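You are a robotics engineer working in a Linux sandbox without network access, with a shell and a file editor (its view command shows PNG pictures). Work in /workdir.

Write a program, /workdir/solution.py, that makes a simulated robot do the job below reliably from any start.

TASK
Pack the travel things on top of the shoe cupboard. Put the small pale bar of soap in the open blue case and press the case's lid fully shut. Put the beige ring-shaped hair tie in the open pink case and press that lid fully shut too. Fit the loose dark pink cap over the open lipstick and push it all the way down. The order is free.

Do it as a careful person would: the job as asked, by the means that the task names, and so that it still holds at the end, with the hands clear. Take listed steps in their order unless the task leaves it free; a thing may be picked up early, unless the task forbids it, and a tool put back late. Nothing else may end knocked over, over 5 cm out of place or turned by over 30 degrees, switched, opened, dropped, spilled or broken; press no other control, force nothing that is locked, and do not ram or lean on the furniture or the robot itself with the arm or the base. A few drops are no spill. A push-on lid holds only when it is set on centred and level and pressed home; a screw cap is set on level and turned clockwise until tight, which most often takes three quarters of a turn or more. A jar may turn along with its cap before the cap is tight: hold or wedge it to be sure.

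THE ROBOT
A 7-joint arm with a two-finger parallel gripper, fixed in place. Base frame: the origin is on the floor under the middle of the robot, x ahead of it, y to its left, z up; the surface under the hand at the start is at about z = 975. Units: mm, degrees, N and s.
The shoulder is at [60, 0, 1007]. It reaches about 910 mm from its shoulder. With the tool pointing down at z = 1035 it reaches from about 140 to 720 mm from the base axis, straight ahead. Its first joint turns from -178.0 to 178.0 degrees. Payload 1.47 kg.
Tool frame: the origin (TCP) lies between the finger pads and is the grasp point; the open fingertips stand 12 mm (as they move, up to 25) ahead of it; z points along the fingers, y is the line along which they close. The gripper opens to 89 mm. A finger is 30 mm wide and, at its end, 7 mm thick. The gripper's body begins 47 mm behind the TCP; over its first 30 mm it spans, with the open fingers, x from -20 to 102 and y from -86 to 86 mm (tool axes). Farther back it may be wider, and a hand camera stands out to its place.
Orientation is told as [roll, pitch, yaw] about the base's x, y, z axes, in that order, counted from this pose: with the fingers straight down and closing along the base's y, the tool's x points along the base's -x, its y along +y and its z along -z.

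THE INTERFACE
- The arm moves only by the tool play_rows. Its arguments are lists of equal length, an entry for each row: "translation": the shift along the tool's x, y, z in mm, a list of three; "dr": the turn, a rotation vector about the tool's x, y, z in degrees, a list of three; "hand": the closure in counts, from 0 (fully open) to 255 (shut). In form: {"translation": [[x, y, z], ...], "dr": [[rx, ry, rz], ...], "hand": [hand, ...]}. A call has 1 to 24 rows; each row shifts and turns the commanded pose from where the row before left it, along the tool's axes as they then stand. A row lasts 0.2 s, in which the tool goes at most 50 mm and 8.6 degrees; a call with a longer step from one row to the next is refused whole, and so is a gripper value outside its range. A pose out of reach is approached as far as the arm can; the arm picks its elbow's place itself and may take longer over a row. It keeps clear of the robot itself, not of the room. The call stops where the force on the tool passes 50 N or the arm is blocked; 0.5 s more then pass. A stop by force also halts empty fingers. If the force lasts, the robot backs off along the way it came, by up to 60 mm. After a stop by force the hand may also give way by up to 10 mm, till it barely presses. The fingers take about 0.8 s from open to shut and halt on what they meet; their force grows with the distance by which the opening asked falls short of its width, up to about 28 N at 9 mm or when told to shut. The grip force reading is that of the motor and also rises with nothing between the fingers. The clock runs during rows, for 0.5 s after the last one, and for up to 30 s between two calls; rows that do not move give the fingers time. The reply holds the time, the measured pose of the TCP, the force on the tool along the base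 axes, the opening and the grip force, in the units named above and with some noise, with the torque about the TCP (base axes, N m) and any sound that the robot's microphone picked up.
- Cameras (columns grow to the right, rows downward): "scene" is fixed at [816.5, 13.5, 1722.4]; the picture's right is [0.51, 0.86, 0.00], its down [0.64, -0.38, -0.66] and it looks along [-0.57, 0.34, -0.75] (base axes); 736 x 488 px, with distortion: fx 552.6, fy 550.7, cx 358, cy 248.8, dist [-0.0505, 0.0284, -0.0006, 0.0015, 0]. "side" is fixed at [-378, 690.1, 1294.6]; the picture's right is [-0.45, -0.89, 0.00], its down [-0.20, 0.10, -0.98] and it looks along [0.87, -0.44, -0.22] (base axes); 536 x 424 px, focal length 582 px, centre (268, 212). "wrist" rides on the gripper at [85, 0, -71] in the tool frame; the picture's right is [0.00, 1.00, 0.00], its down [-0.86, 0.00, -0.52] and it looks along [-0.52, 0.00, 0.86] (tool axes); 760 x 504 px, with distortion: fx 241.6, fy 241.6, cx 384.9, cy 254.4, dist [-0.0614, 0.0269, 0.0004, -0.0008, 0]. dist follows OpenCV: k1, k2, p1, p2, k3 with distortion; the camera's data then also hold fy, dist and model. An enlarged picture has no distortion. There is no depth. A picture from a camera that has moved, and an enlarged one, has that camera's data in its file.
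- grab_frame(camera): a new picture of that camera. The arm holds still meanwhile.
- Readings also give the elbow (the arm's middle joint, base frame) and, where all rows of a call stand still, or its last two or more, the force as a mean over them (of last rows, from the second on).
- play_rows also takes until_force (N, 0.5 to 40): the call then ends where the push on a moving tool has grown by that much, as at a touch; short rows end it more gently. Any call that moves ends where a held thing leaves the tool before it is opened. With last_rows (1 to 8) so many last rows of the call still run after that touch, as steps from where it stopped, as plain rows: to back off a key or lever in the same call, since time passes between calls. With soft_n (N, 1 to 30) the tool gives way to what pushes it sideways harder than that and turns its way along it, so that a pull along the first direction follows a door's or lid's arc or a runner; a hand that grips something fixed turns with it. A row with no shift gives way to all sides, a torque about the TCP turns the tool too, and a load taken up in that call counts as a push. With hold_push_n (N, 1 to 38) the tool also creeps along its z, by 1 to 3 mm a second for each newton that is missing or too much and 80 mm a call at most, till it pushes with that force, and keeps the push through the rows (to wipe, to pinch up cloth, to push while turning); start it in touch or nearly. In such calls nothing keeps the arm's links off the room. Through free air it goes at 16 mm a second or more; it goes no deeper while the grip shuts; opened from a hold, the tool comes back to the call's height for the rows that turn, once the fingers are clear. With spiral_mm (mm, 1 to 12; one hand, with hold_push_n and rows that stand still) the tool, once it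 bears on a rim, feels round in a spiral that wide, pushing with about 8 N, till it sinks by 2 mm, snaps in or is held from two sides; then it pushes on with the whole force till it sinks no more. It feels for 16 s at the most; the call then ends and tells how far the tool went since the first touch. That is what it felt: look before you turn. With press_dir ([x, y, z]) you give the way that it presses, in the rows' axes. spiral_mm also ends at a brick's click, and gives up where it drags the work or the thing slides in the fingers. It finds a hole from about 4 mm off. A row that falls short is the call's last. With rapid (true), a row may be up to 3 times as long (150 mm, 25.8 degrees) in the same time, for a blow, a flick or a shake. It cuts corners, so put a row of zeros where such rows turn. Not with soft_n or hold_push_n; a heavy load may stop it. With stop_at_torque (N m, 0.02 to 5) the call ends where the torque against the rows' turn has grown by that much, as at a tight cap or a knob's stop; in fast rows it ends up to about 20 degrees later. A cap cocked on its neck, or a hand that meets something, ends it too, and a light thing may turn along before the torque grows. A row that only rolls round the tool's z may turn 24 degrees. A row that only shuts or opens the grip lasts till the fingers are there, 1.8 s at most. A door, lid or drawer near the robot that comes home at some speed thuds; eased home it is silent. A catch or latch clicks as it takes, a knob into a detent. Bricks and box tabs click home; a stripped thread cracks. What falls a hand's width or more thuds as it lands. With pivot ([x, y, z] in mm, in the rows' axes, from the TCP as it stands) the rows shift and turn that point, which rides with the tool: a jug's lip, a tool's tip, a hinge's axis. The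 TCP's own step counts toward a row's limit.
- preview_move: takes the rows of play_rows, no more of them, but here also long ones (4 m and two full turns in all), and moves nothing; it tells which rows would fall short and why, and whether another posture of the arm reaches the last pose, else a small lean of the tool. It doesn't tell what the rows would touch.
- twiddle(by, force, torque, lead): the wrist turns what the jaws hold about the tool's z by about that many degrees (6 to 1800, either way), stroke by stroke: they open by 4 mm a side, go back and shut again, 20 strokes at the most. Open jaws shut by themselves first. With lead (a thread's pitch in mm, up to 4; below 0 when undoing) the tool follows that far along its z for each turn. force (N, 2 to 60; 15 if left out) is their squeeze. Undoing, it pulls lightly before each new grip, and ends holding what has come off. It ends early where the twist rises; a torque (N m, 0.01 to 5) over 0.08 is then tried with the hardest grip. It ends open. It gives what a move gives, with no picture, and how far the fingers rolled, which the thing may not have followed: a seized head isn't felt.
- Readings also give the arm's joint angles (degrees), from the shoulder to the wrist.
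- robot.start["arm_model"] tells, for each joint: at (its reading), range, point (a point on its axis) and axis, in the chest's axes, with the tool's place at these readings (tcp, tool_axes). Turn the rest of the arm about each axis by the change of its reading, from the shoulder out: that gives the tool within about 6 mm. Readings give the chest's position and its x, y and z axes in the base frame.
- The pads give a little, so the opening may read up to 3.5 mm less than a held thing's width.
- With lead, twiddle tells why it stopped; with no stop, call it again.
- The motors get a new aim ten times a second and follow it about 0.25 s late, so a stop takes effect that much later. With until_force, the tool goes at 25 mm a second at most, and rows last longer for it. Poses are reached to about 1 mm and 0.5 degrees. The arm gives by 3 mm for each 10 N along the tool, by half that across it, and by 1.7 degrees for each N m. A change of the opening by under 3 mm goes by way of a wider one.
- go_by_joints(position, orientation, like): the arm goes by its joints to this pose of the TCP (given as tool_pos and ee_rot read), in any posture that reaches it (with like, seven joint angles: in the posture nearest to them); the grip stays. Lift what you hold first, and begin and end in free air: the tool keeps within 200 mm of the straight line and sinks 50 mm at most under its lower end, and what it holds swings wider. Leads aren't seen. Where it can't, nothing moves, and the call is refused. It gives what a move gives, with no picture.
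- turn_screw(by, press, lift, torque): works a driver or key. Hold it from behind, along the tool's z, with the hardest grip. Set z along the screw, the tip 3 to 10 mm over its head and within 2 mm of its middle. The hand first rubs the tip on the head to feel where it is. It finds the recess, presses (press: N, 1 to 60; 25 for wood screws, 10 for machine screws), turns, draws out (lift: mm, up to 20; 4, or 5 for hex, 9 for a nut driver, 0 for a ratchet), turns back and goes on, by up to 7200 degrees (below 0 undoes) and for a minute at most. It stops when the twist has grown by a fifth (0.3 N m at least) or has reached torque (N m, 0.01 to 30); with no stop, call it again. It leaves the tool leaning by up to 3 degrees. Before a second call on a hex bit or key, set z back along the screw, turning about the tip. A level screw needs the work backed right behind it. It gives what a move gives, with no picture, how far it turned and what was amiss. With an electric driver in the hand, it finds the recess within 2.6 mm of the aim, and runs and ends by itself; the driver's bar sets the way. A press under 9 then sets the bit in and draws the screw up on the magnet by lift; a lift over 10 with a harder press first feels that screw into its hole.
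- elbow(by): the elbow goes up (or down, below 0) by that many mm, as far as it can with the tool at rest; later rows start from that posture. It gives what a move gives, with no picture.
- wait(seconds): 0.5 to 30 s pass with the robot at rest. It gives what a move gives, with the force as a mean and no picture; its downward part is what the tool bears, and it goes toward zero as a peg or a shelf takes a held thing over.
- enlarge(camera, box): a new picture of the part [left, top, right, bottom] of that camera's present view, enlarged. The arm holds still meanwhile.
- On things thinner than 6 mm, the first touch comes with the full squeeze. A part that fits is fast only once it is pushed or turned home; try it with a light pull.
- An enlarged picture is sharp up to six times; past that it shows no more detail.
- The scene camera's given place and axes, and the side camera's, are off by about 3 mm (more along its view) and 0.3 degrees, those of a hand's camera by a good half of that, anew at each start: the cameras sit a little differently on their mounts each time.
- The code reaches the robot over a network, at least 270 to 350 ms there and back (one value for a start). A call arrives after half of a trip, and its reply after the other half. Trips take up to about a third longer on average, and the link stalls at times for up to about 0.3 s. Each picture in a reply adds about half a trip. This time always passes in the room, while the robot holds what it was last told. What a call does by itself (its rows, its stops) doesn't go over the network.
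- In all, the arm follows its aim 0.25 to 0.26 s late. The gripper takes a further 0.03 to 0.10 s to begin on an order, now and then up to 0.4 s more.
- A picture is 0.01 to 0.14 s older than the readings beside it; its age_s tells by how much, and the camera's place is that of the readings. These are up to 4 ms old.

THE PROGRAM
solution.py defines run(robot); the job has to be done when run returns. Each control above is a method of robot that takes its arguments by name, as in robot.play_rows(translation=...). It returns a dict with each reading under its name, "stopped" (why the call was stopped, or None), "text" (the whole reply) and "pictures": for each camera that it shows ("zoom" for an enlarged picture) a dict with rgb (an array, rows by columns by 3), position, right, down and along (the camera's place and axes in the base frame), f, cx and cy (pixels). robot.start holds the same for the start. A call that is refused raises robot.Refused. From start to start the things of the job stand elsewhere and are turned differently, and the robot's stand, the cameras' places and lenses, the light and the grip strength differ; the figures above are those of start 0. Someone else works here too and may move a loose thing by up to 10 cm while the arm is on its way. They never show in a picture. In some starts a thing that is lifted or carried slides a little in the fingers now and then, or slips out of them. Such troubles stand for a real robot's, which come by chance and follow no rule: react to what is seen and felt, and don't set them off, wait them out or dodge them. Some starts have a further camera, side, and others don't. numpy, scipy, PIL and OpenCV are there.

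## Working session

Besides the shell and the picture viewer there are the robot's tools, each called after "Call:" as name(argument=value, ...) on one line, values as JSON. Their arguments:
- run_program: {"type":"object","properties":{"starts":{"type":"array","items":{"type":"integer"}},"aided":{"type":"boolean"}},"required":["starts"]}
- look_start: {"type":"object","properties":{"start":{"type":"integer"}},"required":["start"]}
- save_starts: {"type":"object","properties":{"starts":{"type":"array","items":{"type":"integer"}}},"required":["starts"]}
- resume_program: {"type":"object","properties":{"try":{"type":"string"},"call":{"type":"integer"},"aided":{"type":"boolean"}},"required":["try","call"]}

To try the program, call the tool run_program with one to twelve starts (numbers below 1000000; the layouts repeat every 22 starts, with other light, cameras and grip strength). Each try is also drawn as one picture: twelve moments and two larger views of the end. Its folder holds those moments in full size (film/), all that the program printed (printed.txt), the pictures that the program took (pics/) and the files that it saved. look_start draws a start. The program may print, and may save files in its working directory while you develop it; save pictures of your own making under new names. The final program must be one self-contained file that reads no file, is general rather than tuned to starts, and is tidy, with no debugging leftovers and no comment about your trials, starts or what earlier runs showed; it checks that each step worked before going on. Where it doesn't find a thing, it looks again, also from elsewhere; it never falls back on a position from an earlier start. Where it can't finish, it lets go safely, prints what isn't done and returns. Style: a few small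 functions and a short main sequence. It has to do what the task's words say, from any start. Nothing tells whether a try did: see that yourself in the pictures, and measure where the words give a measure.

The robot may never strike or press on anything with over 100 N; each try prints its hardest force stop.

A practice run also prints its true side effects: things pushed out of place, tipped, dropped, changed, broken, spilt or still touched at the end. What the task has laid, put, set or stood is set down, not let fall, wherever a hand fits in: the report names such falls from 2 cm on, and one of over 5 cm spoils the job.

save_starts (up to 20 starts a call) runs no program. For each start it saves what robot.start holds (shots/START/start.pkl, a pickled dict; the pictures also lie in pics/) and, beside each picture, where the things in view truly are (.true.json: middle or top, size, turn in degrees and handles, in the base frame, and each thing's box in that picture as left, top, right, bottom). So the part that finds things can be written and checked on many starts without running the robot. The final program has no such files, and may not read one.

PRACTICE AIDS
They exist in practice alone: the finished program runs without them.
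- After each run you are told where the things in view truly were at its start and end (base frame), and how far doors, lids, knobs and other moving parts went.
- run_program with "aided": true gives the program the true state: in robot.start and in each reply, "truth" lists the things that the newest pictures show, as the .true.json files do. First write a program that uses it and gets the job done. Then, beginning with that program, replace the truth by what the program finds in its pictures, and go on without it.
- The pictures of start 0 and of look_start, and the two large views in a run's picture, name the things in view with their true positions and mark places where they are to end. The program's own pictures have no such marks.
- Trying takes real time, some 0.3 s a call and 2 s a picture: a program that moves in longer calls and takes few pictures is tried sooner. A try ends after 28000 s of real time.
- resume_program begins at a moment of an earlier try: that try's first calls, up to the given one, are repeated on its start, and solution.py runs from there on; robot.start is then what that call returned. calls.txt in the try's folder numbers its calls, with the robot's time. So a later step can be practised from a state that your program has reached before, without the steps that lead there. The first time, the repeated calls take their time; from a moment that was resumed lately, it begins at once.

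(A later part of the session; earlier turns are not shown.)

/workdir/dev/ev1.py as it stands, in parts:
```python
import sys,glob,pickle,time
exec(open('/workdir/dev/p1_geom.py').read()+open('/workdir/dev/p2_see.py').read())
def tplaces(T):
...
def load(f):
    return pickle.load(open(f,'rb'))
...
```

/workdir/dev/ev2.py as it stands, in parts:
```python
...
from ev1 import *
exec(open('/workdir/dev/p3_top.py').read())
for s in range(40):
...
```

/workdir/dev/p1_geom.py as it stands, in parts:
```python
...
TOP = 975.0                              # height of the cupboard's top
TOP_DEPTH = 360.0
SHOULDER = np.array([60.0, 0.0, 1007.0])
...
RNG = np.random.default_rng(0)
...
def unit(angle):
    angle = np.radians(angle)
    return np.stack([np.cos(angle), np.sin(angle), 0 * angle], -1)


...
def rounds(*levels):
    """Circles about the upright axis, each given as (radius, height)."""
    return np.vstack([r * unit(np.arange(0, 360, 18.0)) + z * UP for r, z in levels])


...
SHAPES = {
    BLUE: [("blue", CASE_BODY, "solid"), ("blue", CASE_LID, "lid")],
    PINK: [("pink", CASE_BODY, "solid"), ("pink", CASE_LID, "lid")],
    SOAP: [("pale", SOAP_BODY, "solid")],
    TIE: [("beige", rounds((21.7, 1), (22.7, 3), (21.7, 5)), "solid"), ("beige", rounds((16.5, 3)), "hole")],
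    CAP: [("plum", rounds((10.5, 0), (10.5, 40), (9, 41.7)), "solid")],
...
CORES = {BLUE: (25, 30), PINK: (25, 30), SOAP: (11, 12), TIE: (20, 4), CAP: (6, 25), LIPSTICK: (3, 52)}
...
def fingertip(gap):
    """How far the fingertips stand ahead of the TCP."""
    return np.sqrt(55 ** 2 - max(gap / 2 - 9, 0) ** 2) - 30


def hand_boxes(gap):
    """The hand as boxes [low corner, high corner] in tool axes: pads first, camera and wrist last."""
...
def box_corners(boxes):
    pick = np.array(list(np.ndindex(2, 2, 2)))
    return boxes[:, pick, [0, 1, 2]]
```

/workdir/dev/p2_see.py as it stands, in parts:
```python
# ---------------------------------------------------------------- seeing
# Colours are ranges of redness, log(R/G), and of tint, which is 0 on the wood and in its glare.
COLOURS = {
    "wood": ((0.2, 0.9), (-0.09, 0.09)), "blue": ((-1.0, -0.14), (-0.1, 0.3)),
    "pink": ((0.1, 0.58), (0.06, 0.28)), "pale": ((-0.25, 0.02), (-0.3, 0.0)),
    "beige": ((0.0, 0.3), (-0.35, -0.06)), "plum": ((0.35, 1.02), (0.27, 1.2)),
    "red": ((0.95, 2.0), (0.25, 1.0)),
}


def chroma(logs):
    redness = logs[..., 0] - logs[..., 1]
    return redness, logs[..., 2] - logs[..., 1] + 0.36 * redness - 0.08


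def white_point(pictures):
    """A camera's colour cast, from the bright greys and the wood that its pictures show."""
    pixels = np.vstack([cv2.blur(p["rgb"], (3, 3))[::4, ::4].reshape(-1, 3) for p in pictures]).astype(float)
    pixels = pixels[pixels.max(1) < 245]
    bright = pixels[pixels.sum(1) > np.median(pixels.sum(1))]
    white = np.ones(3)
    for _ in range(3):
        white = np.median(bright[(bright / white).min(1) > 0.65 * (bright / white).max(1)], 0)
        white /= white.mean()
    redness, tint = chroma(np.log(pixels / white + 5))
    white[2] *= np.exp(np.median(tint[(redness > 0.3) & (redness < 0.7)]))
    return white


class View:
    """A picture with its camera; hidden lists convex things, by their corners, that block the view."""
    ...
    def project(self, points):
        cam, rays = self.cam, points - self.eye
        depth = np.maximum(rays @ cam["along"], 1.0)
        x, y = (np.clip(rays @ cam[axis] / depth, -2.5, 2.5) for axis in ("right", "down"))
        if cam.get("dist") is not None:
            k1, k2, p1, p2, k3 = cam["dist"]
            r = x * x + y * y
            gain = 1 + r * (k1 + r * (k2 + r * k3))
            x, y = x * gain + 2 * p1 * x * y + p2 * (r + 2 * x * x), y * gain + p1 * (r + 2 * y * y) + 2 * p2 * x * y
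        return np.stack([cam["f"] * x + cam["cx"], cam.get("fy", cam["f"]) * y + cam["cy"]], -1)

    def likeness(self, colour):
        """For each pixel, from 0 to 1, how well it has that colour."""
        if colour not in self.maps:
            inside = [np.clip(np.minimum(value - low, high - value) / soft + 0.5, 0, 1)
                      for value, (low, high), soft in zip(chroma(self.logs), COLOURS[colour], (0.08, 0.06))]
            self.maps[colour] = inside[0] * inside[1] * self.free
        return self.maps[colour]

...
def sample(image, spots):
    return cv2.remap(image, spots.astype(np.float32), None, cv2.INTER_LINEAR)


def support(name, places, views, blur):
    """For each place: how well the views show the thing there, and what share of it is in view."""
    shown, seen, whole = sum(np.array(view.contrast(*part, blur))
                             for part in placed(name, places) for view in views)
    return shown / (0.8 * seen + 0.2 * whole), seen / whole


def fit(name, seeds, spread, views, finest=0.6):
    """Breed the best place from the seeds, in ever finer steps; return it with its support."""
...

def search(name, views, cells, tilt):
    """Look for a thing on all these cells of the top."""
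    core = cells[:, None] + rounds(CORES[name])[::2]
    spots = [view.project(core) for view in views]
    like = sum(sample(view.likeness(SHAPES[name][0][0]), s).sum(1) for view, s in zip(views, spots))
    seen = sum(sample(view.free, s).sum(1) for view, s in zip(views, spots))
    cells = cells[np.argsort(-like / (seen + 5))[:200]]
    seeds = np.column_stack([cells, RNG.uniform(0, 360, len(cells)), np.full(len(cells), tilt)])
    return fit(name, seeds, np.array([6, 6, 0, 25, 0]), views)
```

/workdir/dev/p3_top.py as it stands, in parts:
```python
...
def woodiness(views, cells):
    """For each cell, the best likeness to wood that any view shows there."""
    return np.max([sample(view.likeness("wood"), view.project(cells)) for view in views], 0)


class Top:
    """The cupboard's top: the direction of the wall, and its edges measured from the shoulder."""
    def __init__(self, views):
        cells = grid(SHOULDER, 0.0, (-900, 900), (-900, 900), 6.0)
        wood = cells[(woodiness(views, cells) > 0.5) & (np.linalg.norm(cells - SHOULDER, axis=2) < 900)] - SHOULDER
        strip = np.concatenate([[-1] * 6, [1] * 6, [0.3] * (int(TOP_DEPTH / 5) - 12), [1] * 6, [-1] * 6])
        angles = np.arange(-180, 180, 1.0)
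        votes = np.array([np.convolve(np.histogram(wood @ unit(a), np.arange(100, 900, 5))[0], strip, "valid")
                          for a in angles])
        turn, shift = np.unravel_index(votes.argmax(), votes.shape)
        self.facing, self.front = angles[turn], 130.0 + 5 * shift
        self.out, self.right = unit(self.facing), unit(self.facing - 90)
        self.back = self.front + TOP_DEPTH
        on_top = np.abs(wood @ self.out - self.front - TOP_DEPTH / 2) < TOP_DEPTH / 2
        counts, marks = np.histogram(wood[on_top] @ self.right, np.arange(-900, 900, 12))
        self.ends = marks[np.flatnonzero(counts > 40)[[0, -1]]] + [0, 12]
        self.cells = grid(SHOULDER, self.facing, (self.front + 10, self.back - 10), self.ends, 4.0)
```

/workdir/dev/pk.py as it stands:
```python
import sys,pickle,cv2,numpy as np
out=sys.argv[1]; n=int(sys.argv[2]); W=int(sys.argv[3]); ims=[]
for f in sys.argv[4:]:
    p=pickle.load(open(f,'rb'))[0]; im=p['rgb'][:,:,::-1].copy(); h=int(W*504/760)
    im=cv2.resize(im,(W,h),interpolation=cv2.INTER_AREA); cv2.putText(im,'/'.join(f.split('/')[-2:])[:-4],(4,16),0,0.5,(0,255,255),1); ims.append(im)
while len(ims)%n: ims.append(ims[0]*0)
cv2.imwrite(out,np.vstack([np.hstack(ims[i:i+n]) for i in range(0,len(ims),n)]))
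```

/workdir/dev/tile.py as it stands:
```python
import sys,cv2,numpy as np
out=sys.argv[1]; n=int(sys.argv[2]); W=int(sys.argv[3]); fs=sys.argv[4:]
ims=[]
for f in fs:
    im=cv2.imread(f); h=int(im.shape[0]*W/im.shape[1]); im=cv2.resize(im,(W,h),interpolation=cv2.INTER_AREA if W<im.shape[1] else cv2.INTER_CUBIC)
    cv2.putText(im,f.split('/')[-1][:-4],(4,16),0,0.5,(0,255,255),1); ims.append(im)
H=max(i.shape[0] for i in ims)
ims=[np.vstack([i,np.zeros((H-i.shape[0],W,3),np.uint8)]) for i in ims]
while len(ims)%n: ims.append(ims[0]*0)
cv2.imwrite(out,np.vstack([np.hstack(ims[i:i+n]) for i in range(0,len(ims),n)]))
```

View /workdir/dev/t1.png

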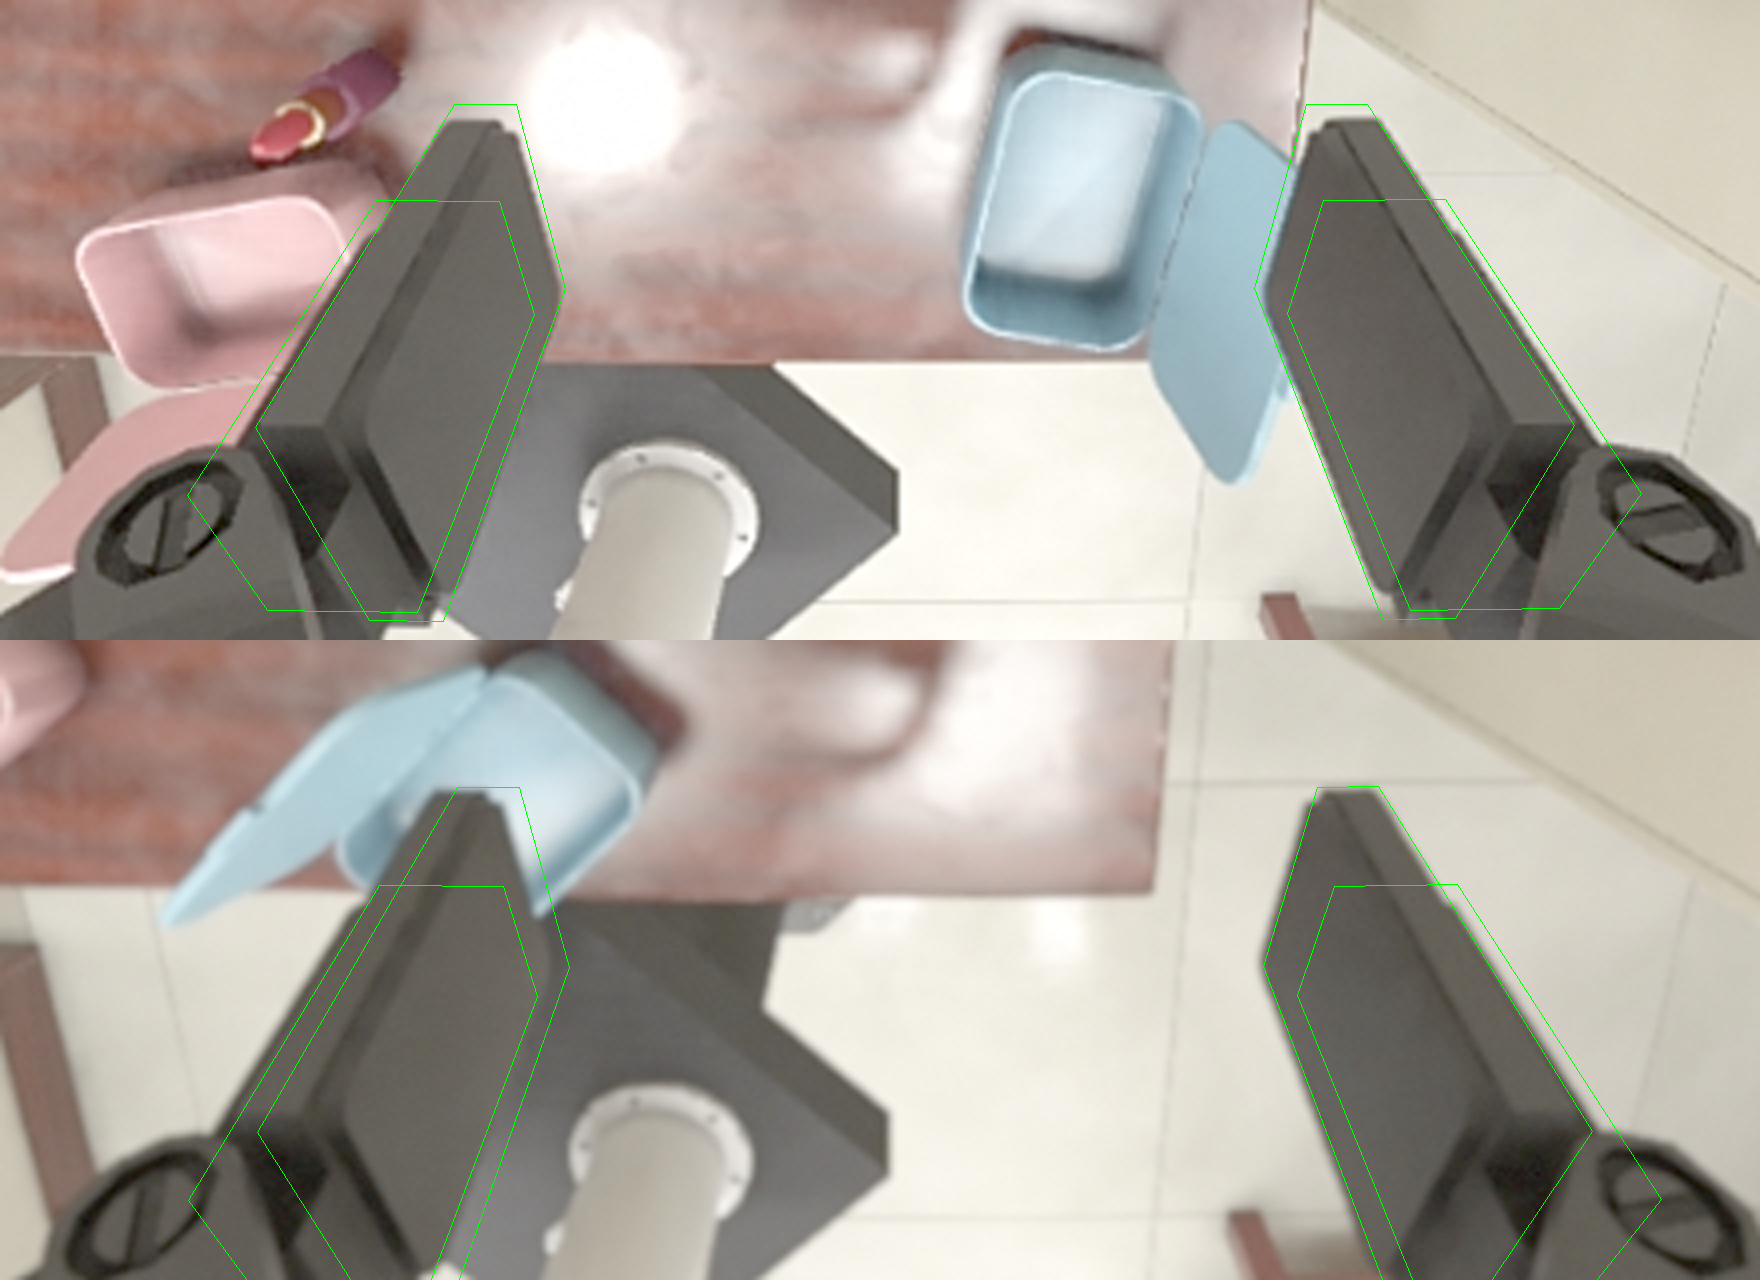

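```bash
cd /workdir; python - <<'E'
import re
p='dev/p2_see.py'; s=open(p).read()
s=s.replace('''# Colours are ranges of redness, log(R/G), and of tint, which is 0 on the wood and in its glare.
COLOURS = {
    "wood": ((0.2, 0.9), (-0.09, 0.09)), "blue": ((-1.0, -0.14), (-0.1, 0.3)),
    "pink": ((0.1, 0.58), (0.06, 0.28)), "pale": ((-0.25, 0.02), (-0.3, 0.0)),
    "beige": ((0.0, 0.3), (-0.35, -0.06)), "plum": ((0.35, 1.02), (0.27, 1.2)),
    "red": ((0.95, 2.0), (0.25, 1.0)),
}


def chroma(logs):
    redness = logs[..., 0] - logs[..., 1]
    return redness, logs[..., 2] - logs[..., 1] + 0.36 * redness - 0.08
''','''# A colour is three ranges: redness, tint (which is 0 on the wood and in its glare) and lightness.
COLOURS = {
    "wood": ((0.2, 0.9), (-0.09, 0.09), (0, 9)),
    "blue": ((-1.0, -0.14), (-0.1, 0.3), (3.5, 9)),
    "pink": ((0.1, 0.58), (0.06, 0.28), (3.5, 9)),
    "pale": ((-0.25, 0.02), (-0.3, 0.0), (4.2, 9)),
    "beige": ((0.0, 0.3), (-0.35, -0.06), (3.8, 9)),
    "plum": ((0.35, 1.02), (0.27, 1.2), (0, 9)),
    "red": ((0.95, 2.0), (0.25, 1.0), (0, 9)),
    "black": ((-0.3, 0.25), (-0.3, 0.2), (0, 4.1)),
}


def chroma(logs):
    """Redness, tint and lightness from the logarithms of red, green and blue."""
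    redness = logs[..., 0] - logs[..., 1]
    return redness, logs[..., 2] - logs[..., 1] + 0.36 * redness - 0.08, logs[..., 1]
''')
s=s.replace("redness, tint = chroma","redness, tint, _ = chroma").replace("(0.08, 0.06))]","(0.08, 0.06, 0.4))]").replace("inside[0] * inside[1] * self.free","np.prod(inside, 0) * self.free")
s=s[:s.index('def search(')]+'''def search(name, views, cells, tilt):
    """Look for a thing on a grid of cells, 4 mm apart, starting where its colour stands out."""
    radius, height = CORES[name]
    like = seen = 0
    for view in views:
        for offset in rounds((radius, height))[::3]:
            spots = view.project(cells + offset)
            like, seen = like + sample(view.likeness(SHAPES[name][0][0]), spots), seen + sample(view.free, spots)
    like /= seen + 4
    standing_out = like - cv2.blur(like, (10 + radius, 10 + radius))
    cells = cells.reshape(-1, 3)[np.argsort(-standing_out.ravel())[:200]]
    seeds = np.column_stack([cells, RNG.uniform(0, 360, len(cells)), np.full(len(cells), tilt)])
    return fit(name, seeds, np.array([6, 6, 0, 25, 0]), views)

'''
open(p,'w').write(s)
p='dev/p3_top.py'; s=open(p).read()
s=s.replace('''    """For each cell, the best likeness to wood that any view shows there."""
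    return np.max([sample(view.likeness("wood"), view.project(cells)) for view in views], 0)''','''    """For each cell: how many of the views show wood there, and how many show it at all."""
    spots = [view.project(cells) for view in views]
    return (sum(sample(view.likeness("wood"), s) for view, s in zip(views, spots)),
            sum(sample(view.free, s) for view, s in zip(views, spots)))''')
s=s.replace('''        wood = cells[(woodiness(views, cells) > 0.5) & (np.linalg.norm(cells - SHOULDER, axis=2) < 900)] - SHOULDER''','''        woody, seen = woodiness(views, cells)
        wood = cells[(woody > 0.55 * seen + 0.1) & (np.linalg.norm(cells - SHOULDER, axis=2) < 900)] - SHOULDER''')
open(p,'w').write(s)
E
cat > dev/ev4.py <<'E'
import sys; sys.path.insert(0,'/workdir/dev')
from ev1 import *
import ev1
exec(open('/workdir/dev/p3_top.py').read())
for s in range(40):
    st=load(f'/workdir/shots/{s}/start.pkl'); P=st['pictures']; H=box_corners(hand_boxes(88)[:11])@np.diag([-1,1,-1])+st['tool_pos']
    t=Top([View(P['scene'],white_point([P['scene']])),View(P['wrist'],white_point([P['wrist']]),H)])
    R=Rotation.from_euler('xyz',st['ee_rot'],degrees=True).as_matrix()@np.diag([-1,1,-1]); m=R.T@(np.array(P['wrist']['position'])-st['tool_pos'])
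    if abs(t.facing-45)>1 or s<4 or np.abs(m-[85,0,-71]).max()>.6: print(s,t.facing,t.front+42,t.ends+42,m.round(1),(R.T@P['wrist']['along']).round(3),end=' | ')
print()
he=load('/workdir/dev/he.pk')
for s in range(1,13):
    d=f'/workdir/runs/007_start{s}'; w=white_point([load(f'{d}/survey{i}.pkl')[0] for i in range(3)])
    c,r,_=load(d+'/start_wrist.pkl'); R=Rotation.from_euler('xyz',r['ee_rot'],degrees=True).as_matrix()@np.diag([-1,1,-1])
    mount={k:R.T@np.array(c[k]) for k in('right','down','along')}; mount['position']=R.T@(np.array(c['position'])-r['tool_pos'])
    g=88.6; tp=fingertip(g); ev1.SHAPES['pads']=[('black',q,'solid') for q in box_corners(np.array([[[-14.5,g/2,tp-37.5],[14.5,g/2+7.3,tp]],[[-14.5,-g/2-7.3,tp-37.5],[14.5,-g/2,tp]]]))]
    views=[View({**load(f'{d}/{f}.pkl')[0],**mount},w) for f in ['start_wrist','survey0','survey1','survey2']]
    o=''
    for vs in (views,views[1:],views[:1]):
        p,sc=fit('pads',np.zeros((30,5)),np.array([3,3,3,0,0.]),vs,0.4); o+=f' {-p[:3].round(1)} {sc:.2f}'
    x=he[s-1][0]; eff=x[:3]+np.cross(np.radians(x[3:]),np.array([-85,0,71.]))
    print(s,eff.round(1),he[s-1][1].round(1),'|',o)
E
python dev/ev4.py
```

```text
0 45.0 387.0 [-510  306] [ 84.6  -0.5 -70.4] [-0.518 -0.001  0.855] | 1 45.0 432.0 [-606  354] [ 85.6   0.6 -70.5] [-0.516 -0.     0.856] | 2 45.0 327.0 [-426  342] [ 85.5  -0.6 -69.3] [-0.516 -0.     0.857] | 3 46.0 382.0 [-414  354] [ 85.1  -0.6 -70.4] [-0.517 -0.     0.856] | 4 46.0 432.0 [-402  426] [ 83.9  -0.3 -70.3] [-0.518  0.     0.855] | 5 46.0 392.0 [-462  306] [ 84.2   0.5 -70.3] [-0.516  0.001  0.856] | 6 45.0 332.0 [-186  402] [ 86.1   0.5 -69.9] [-0.517 -0.001  0.856] | 7 45.0 387.0 [-438  354] [ 85.6  -0.9 -70. ] [-0.518  0.     0.855] | 8 45.0 387.0 [-78 402] [ 83.9  -0.1 -70.1] [-0.516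 -0.001  0.857] | 9 45.0 387.0 [-438  354] [ 85.7   0.4 -70.3] [-0.518  0.001  0.855] | 10 45.0 432.0 [-426  306] [ 84.4  -0.7 -70.2] [-0.516  0.     0.857] | 11 44.0 382.0 [-402  294] [ 85.8   0.8 -70.2] [-0.517  0.001  0.856] | 12 -17.0 192.0 [-654  786] [ 85.5  -1.  -70.1] [-0.516  0.     0.856] | 13 45.0 382.0 [-438  354] [ 85.7   0.  -70.5] [-0.516  0.     0.856] | 14 45.0 382.0 [-210  354] [ 86.   -0.3 -70.2] [-0.518 -0.002  0.856] | 15 45.0 432.0 [-426  354] [ 84.1   0.5 -70.4] [-0.517 -0.002  0.856] | 16 45.0 377.0 [-690  306] [ 85.6   0.8 -70.3] [-0.517  0.001  0.856] | 17 44.0 387.0 [-174  294] [ 85.6  -0.4 -70.3] [-0.516  0.001  0.856] | 18 45.0 377.0 [-198  402] [ 84.9  -0.8 -70. ] [-0.516  0.001  0.856] | 19 45.0 327.0 [-126  366] [ 84.5  -0.9 -70.3] [-0.516 -0.001  0.856] | 20 46.0 387.0 [-654  318] [ 84.   -1.  -70.1] [-0.516  0.     0.857] | 21 44.0 392.0 [-726  390] [ 84.3  -0.4 -70.2] [-0.516  0.001  0.856] | 22 45.0 382.0 [-534  306] [ 85.7  -1.  -70.2] [-0.517  0.002  0.856] | 23 45.0 432.0 [-642  366] [ 84.7   0.6 -70.3] [-0.517  0.001  0.856] | 24 45.0 332.0 [-414  354] [ 85.4   0.7 -70. ] [-0.516  0.001  0.857] | 25 45.0 377.0 [-414  354] [ 85.4  -1.  -70.1] [-0.515 -0.001  0.857] | 26 46.0 437.0 [-402  414] [ 85.5   0.3 -70. ] [-0.517  0.     0.856] | 27 44.0 382.0 [-306  294] [ 84.8  -0.6 -70.1] [-0.517  0.002  0.856] | 28 45.0 337.0 [-750  414] [ 84.1   0.  -70.1] [-0.517 -0.     0.856] | 29 45.0 377.0 [-678  366] [ 85.6   0.5 -70.2] [-0.517  0.     0.856] | 30 45.0 382.0 [-534  402] [ 86.1   0.4 -70. ] [-0.519  0.     0.855] | 31 45.0 382.0 [-678  354] [ 84.5   0.5 -70.2] [-0.516  0.     0.857] | 32 46.0 437.0 [-534  306] [ 86.2  -0.1 -70.3] [-0.518 -0.     0.855] | 33 45.0 382.0 [-678  306] [ 84.6  -0.4 -70.2] [-0.517 -0.     0.856] | 34 -138.0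 192.0 [-798  -66] [ 85.   -1.1 -69.8] [-0.518  0.003  0.856] | 35 44.0 382.0 [-258  342] [ 84.4  -0.3 -70.3] [-0.517 -0.     0.856] | 36 45.0 387.0 [-174  354] [ 85.8  -0.4 -70.2] [-0.517 -0.     0.856] | 37 45.0 432.0 [-426  354] [ 84.5  -0.6 -70.2] [-0.516 -0.001  0.856] | 38 45.0 387.0 [-642  306] [ 85.8  -0.4 -70.1] [-0.517  0.     0.856] | 39 -8.0 172.0 [-582  822] [ 85.  -1. -70.] [-0.516  0.001  0.856] | 
1 [-1.3 -0.3  1. ] [-0.6  0.5  0.7] |  [-2.2 -0.1  3.7] 0.61 [-2.2 -0.1  3.7] 0.62 [-2.5 -0.1  4. ] 0.57
2 [-3.4 -1.6 -2.5] [-3.  -1.3 -2.4] |  [-3.8 -0.7 -0.3] 0.70 [-3.7 -0.7 -0.4] 0.71 [-3.9 -0.7 -0.1] 0.68
3 [-4.  -1.   0.9] [-2.7 -2.2  1. ] |  [-3.6 -1.   4. ] 0.73 [-3.6 -1.   4. ] 0.73 [-3.6 -1.   4. ] 0.74
4 [-0.9  1.6  0.5] [-0.6  0.4  0.3] |  [-0.3  1.2  3.1] 0.70 [-0.3  1.3  3.1] 0.70 [-0.5  1.1  3.8] 0.72
5 [-0.5 -1.2  1.2] [-0.7  0.1  0.7] |  [-0.5 -1.   3.8] 0.72 [-0.5 -1.   3.8] 0.71 [-0.5 -1.   3.8] 0.74
6 [ 5.   0.8 -4.1] [ 4.8  0.  -4.5] |  [ 1.6 -1.  -2.1] 0.69 [ 1.6 -1.  -2. ] 0.67 [ 1.5 -0.9 -2.2] 0.75
7 [-4.1 -0.6  3.8] [-2.9 -0.5  3.9] |  [-5.  -0.1  5.6] 0.70 [-5.  -0.1  5.6] 0.70 [-5.1 -0.2  5.6] 0.72
8 [ 1.3 -0.1 -2.2] [ 1.8  0.  -2.2] |  [1.3 0.4 0.3] 0.71 [1.3 0.4 0.3] 0.70 [1.2 0.3 0.6] 0.73
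9 [0.9 0.3 0.6] [1.4 0.6 0.8] |  [-0.7 -0.7  4.2] 0.72 [-0.7 -0.8  4.1] 0.71 [-0.6 -0.8  3.1] 0.72
10 [ 0.1 -0.  -1.6] [ 1.4  0.8 -1.7] |  [0.5 1.3 1.7] 0.72 [0.6 1.3 1.8] 0.71 [0.4 1.2 1.8] 0.74
11 [ 1.6  2.1 -3.7] [ 1.6  2.2 -3.6] |  [-0.8  0.4 -0.9] 0.66 [-0.7  0.4 -1. ] 0.66 [-0.9  0.4 -0.6] 0.67
12 [ 0.2  0.1 -2.1] [ 1.1 -0.6 -2. ] |  [-1.   0.7  1.9] 0.73 [-1.   0.7  2. ] 0.73 [-1.1  0.7  1.6] 0.73
```

```bash
cd /workdir; cat > dev/ev5.py <<'E'
import sys; sys.path.insert(0,'/workdir/dev')
from ev1 import *
np.set_printoptions(suppress=True,linewidth=200)
for s in (2,6,11):
    d=f'/workdir/runs/007_start{s}'; W=[];Tl=[]
    for f in [d+'/start_wrist.pkl']+sorted(glob.glob(d+'/survey*.pkl'))+sorted(glob.glob(d+'/near*.pkl')):
        c,r,_=load(f); R=Rotation.from_euler('xyz',r['ee_rot'],degrees=True).as_matrix()@np.diag([-1,1,-1]); e=np.array(c['position'])-R@[85,0,-71]-r['tool_pos']; W.append(e); Tl.append(R.T@e)
    print(s,'world',np.round(W,1).T.tolist(),'\n  tool',np.round(Tl,1).T.tolist())
print({k:v for k,v in c.items() if k!='rgb'})
for s in (12,34,39):
    st=load(f'/workdir/shots/{s}/start.pkl'); print(s,[white_point([st['pictures'][k]]).round(2) for k in('scene','wrist')])
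E
python dev/ev5.py; python dev/tile.py dev/t1.png 4 480 shots/{12,34,39}/pics/*scene.png shots/{12,34,39}/pics/*wrist.png
```

```text
2 world [[-0.5, 1.8, 1.7, 1.3, 1.3, 2.1, -0.6, -0.2, -1.0, 0.1], [-0.6, 0.5, 0.8, 0.7, 0.7, -0.5, -0.7, 0.9, -0.5, 0.6], [-1.7, -1.0, -1.2, -1.3, -1.1, -1.4, -1.4, -1.7, -1.3, -1.7]] 
  tool [[0.5, 1.2, 1.3, 0.9, 1.1, 2.1, 0.7, 0.8, 1.0, 0.6], [-0.6, 0.9, 0.6, 0.4, 0.8, 0.4, -0.7, 0.4, -0.5, 0.2], [1.7, 1.4, 1.6, 1.6, 1.1, 1.4, 1.4, 1.7, 1.2, 1.7]]
6 world [[-1.1, -0.6, -0.9, -1.4, -0.8, -0.9, -0.6, -0.8, -0.8, -0.5], [0.5, 0.3, 0.8, -0.0, 0.3, 0.6, 0.6, 0.3, 0.5, 0.7], [-1.1, -0.8, -0.9, -0.6, -0.7, -0.7, -1.0, -0.6, -0.6, -1.2]] 
  tool [[1.1, -0.5, -0.3, -1.2, 0.9, -0.5, 0.7, -0.2, -0.1, 0.5], [0.5, -0.6, -1.2, -1.0, 0.1, 0.9, 0.6, -0.9, -1.0, 0.7], [1.1, 0.7, 0.9, 0.3, 0.7, 0.7, 1.0, 0.6, 0.6, 1.2]]
11 world [[-0.8, -0.8, -0.9, -1.0, -0.4, -0.8, -0.5, -0.7, -0.7, -0.5], [0.8, 0.8, 0.9, 0.8, 0.7, 0.4, 0.7, 0.6, 0.4, 0.7], [-0.8, -0.3, -0.8, -0.6, -0.5, -1.0, -0.8, -0.9, -0.6, -0.7]] 
  tool [[0.8, -0.1, -0.2, -0.3, 0.1, 0.9, 0.8, 0.1, -0.7, 0.8], [0.8, -1.1, -1.3, -1.3, -0.8, 0.3, 0.3, -0.9, 0.4, 0.3], [0.8, 0.2, 0.7, 0.5, 0.5, 1.0, 0.8, 0.9, 0.6, 0.7]]
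{'position': array([ 296.1,  500.7, 1194.4]), 'right': array([0.5744, 0.8186, 0.0001]), 'down': array([ 0.7008, -0.4917,  0.5168]), 'along': array([ 0.4231, -0.2968, -0.8561]), 'f': 241.6, 'cx': 384.9, 'cy': 254.4, 'fy': 241.6, 'dist': array([-0.0614,  0.0269,  0.0004, -0.0008,  0.    ]), 'model': 'radial', 'age_s': 0.051}
12 [array([1.06, 1.01, 0.93]), array([1.22, 0.98, 0.79])]
34 [array([1.07, 1.  , 0.93]), array([1.06, 1.  , 0.96])]
39 [array([1.14, 1.02, 0.81]), array([1.09, 1.04, 0.86])]
```

View /workdir/dev/t1.png

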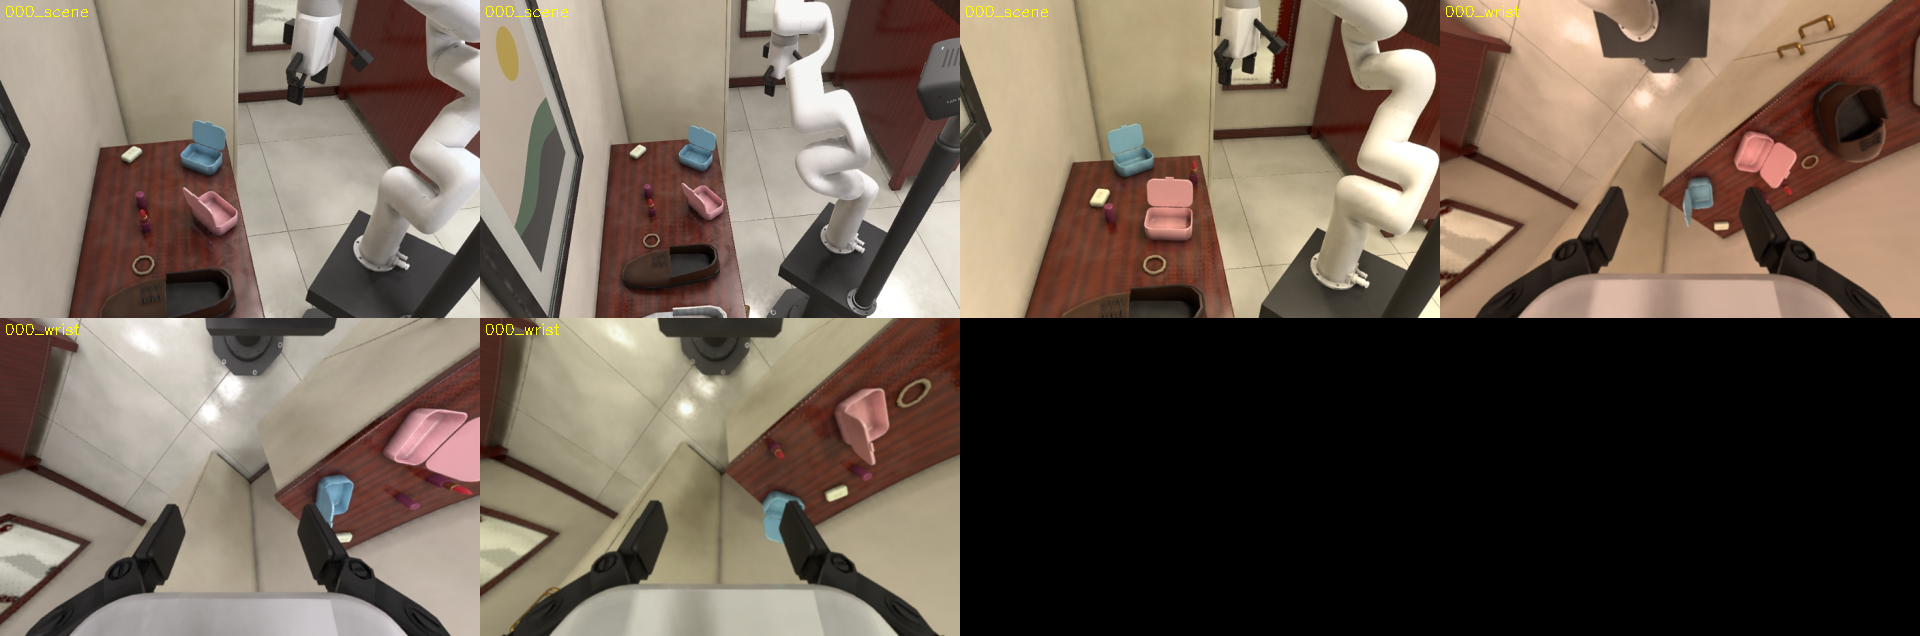

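```bash
cd /workdir; python - <<'E'
p='dev/p2_see.py'; s=open(p).read()
s=s.replace("            r = x * x + y * y\n","            r = np.minimum(x * x + y * y, 1.3 * (cam[\"cx\"] ** 2 + cam[\"cy\"] ** 2) / cam[\"f\"] ** 2)\n")
open(p,'w').write(s)
E
cat > dev/ev4.py <<'E'
import sys; sys.path.insert(0,'/workdir/dev')
from ev1 import *
import ev1
from scipy.optimize import minimize
exec(open('/workdir/dev/p3_top.py').read())
for s in range(40):
    st=load(f'/workdir/shots/{s}/start.pkl'); P=st['pictures']; H=box_corners(hand_boxes(88)[:11])@np.diag([-1,1,-1])+st['tool_pos']
    t=Top([View(P['scene'],white_point([P['scene']])),View(P['wrist'],white_point([P['wrist']]),H)])
    if abs(t.facing-45)>1: print(s,t.facing,t.front+42,t.ends+42,end=' | ')
print()
he=load('/workdir/dev/he.pk'); V={}
mount=dict(position=np.array([85.,0,-71]),right=np.array([0,1.,0]),along=np.array([-.5165,0,.8563]),down=np.array([-.8563,0,-.5165]))
for s in range(1,13):
    d=f'/workdir/runs/007_start{s}'; w=white_point([load(f'{d}/survey{i}.pkl')[0] for i in range(3)])
    V[s]=[View({**load(f'{d}/{f}.pkl')[0],**mount},w) for f in ['start_wrist','survey0','survey2']]
    for v in V[s]: v.cam['rgb']=None
eff={s:he[s-1][0][:3]+np.cross(np.radians(he[s-1][0][3:]),np.array([-85,0,71.])) for s in V}
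def shape(q):
    ev1.SHAPES['pads']=[('black',c,'solid') for c in box_corners(np.array([[[-q[0],q[1],q[4]],[q[0],q[2],q[3]]],[[-q[0],-q[2],q[4]],[q[0],-q[1],q[3]]]]))]
q=np.array([14.5,44.3,51.6,12.3,-25.]); D={s:-eff[s].copy() for s in V}
for it in range(4):
    def cost(q):
        shape(q); return -np.mean([support('pads',[[*D[s],0,0]],V[s],0.8 if it==0 else .4)[0][0] for s in V])
    r=minimize(cost,q,method='Nelder-Mead',options=dict(initial_simplex=np.vstack([q,q+np.eye(5)*-1]),maxfev=250)); q=r.x; shape(q)
    F={s:fit('pads',np.zeros((30,5)),np.array([3,3,3,0,0.]),V[s],0.4) for s in V}
    E=np.array([-F[s][0][:3]-eff[s] for s in V]); D={s:F[s][0][:3]+E.mean(0) for s in V}
    print(q.round(2),round(r.fun,3),'bias',E.mean(0).round(2),'sd',E.std(0).round(2),'score',np.mean([F[s][1] for s in V]).round(2))
print(E.round(1).T)
E
python dev/ev4.py
```

```text
12 -17.0 192.0 [-654  786] | 34 -138.0 192.0 [-798  -66] | 39 -8.0 172.0 [-582  822] | 
[ 13.93  44.2   52.4    9.06 -29.24] -0.517 bias [-0.36 -0.15  0.01] sd [0.75 0.66 0.55] score 0.7
[ 14.01  44.37  52.68   9.33 -29.06] -0.549 bias [ 0.05 -0.16 -0.04] sd [0.75 0.65 0.56] score 0.7
[ 14.01  44.37  52.66   9.35 -29.04] -0.549 bias [ 0.04 -0.15 -0.01] sd [0.75 0.65 0.54] score 0.7
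[ 14.02  44.37  52.68   9.34 -29.06] -0.549 bias [ 0.06 -0.15 -0.03] sd [0.75 0.66 0.55] score 0.7
[[ 0.3  0.8  1.3  0.1 -0.1 -1.7  0.4 -0.1 -0.1  0.7 -0.8 -0.2]
 [ 0.8  0.3 -0.6 -0.7  0.9 -1.1 -0.5  0.3 -0.5  0.7 -0.8 -0.5]
 [-0.6  0.4  0.  -0.2 -0.5 -0.6 -0.5 -0.2  0.3  0.3 -0.2  1.4]]
```

```bash
cd /workdir; cat > dev/p3_top.py <<'E'

def grid(along, first, second, step):
    """Cells on the plane of the top, over two ranges from the shoulder: along a direction and to its right."""
    a, b = np.meshgrid(np.arange(*first, step), np.arange(*second, step))
    return np.multiply.outer(a, unit(along)) + np.multiply.outer(b, unit(along - 90)) + [*SHOULDER[:2], TOP]


def woodiness(views, cells):
    """For each cell: how many of the views show wood there, and how many show it at all."""
    spots = [view.project(cells) for view in views]
    return (sum(sample(view.likeness("wood"), s) for view, s in zip(views, spots)),
            sum(sample(view.free, s) for view, s in zip(views, spots)))


class Top:
    """The cupboard's top: the direction of the wall behind it, and its edges measured from the shoulder."""

    def __init__(self, views):
        cells = grid(0.0, (-850, 850), (-850, 850), 6.0)
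        woody, seen = woodiness(views, cells)
        is_wood = (woody > 0.55 * seen + 0.1) & (np.linalg.norm(cells - SHOULDER, axis=2) < 850)
        wood, weights = cells[is_wood] - SHOULDER, woody[is_wood] ** 2
        strip = np.concatenate([[-1] * 6, [1] * 6, [0.2] * (int(TOP_DEPTH / 5) - 12), [1] * 6, [-1] * 6])
        angles, marks = np.arange(-180, 180, 1.0), np.arange(170, 900, 5)
        votes = np.array([np.convolve(np.histogram(wood @ unit(a), marks, weights=weights)[0], strip, "valid")
                          for a in angles])
        turn, shift = np.unravel_index(votes.argmax(), votes.shape)
        self.facing, self.front = angles[turn], marks[shift + 6]
        self.out, self.right = unit(self.facing), unit(self.facing - 90)
        self.back = self.front + TOP_DEPTH
        on_top = np.abs(wood @ self.out - self.front - TOP_DEPTH / 2) < TOP_DEPTH / 2
        counts, marks = np.histogram(wood[on_top] @ self.right, np.arange(-900, 900, 12))
        self.ends = marks[np.flatnonzero(counts > 0.4 * counts.max())[[0, -1]]] + [0, 12]
        self.cells = grid(self.facing, (self.front + 10, self.back - 10), self.ends, 4.0)

E
cat > dev/ev4.py <<'E'
import sys; sys.path.insert(0,'/workdir/dev')
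from ev1 import *
exec(open('/workdir/dev/p3_top.py').read())
for s in range(40):
    st=load(f'/workdir/shots/{s}/start.pkl'); P=st['pictures']; H=box_corners(hand_boxes(88)[:11])@np.diag([-1,1,-1])+st['tool_pos']
    t=Top([View(P['scene'],white_point([P['scene']])),View(P['wrist'],white_point([P['wrist']]),H)])
    print(s,int(t.facing),t.front+42,t.ends[1]+42,end=' | ')
E
python dev/ev4.py
```

```text
0 45 387 306 | 1 45 432 354 | 2 45 327 342 | 3 46 382 354 | 4 46 432 426 | 5 46 392 306 | 6 45 332 402 | 7 45 387 342 | 8 45 387 402 | 9 45 387 354 | 10 45 432 306 | 11 45 382 306 | 12 44 432 342 | 13 45 377 342 | 14 45 382 354 | 15 45 432 342 | 16 45 377 306 | 17 44 387 294 | 18 44 382 402 | 19 45 327 354 | 20 46 387 318 | 21 44 387 390 | 22 45 382 306 | 23 45 427 366 | 24 45 332 354 | 25 45 377 342 | 26 46 432 414 | 27 45 382 306 | 28 45 337 402 | 29 45 377 366 | 30 45 382 402 | 31 45 382 354 | 32 46 437 306 | 33 45 382 306 | 34 44 432 330 | 35 44 382 342 | 36 45 387 342 | 37 45 432 354 | 38 45 387 306 | 39 45 382 306 | 
```

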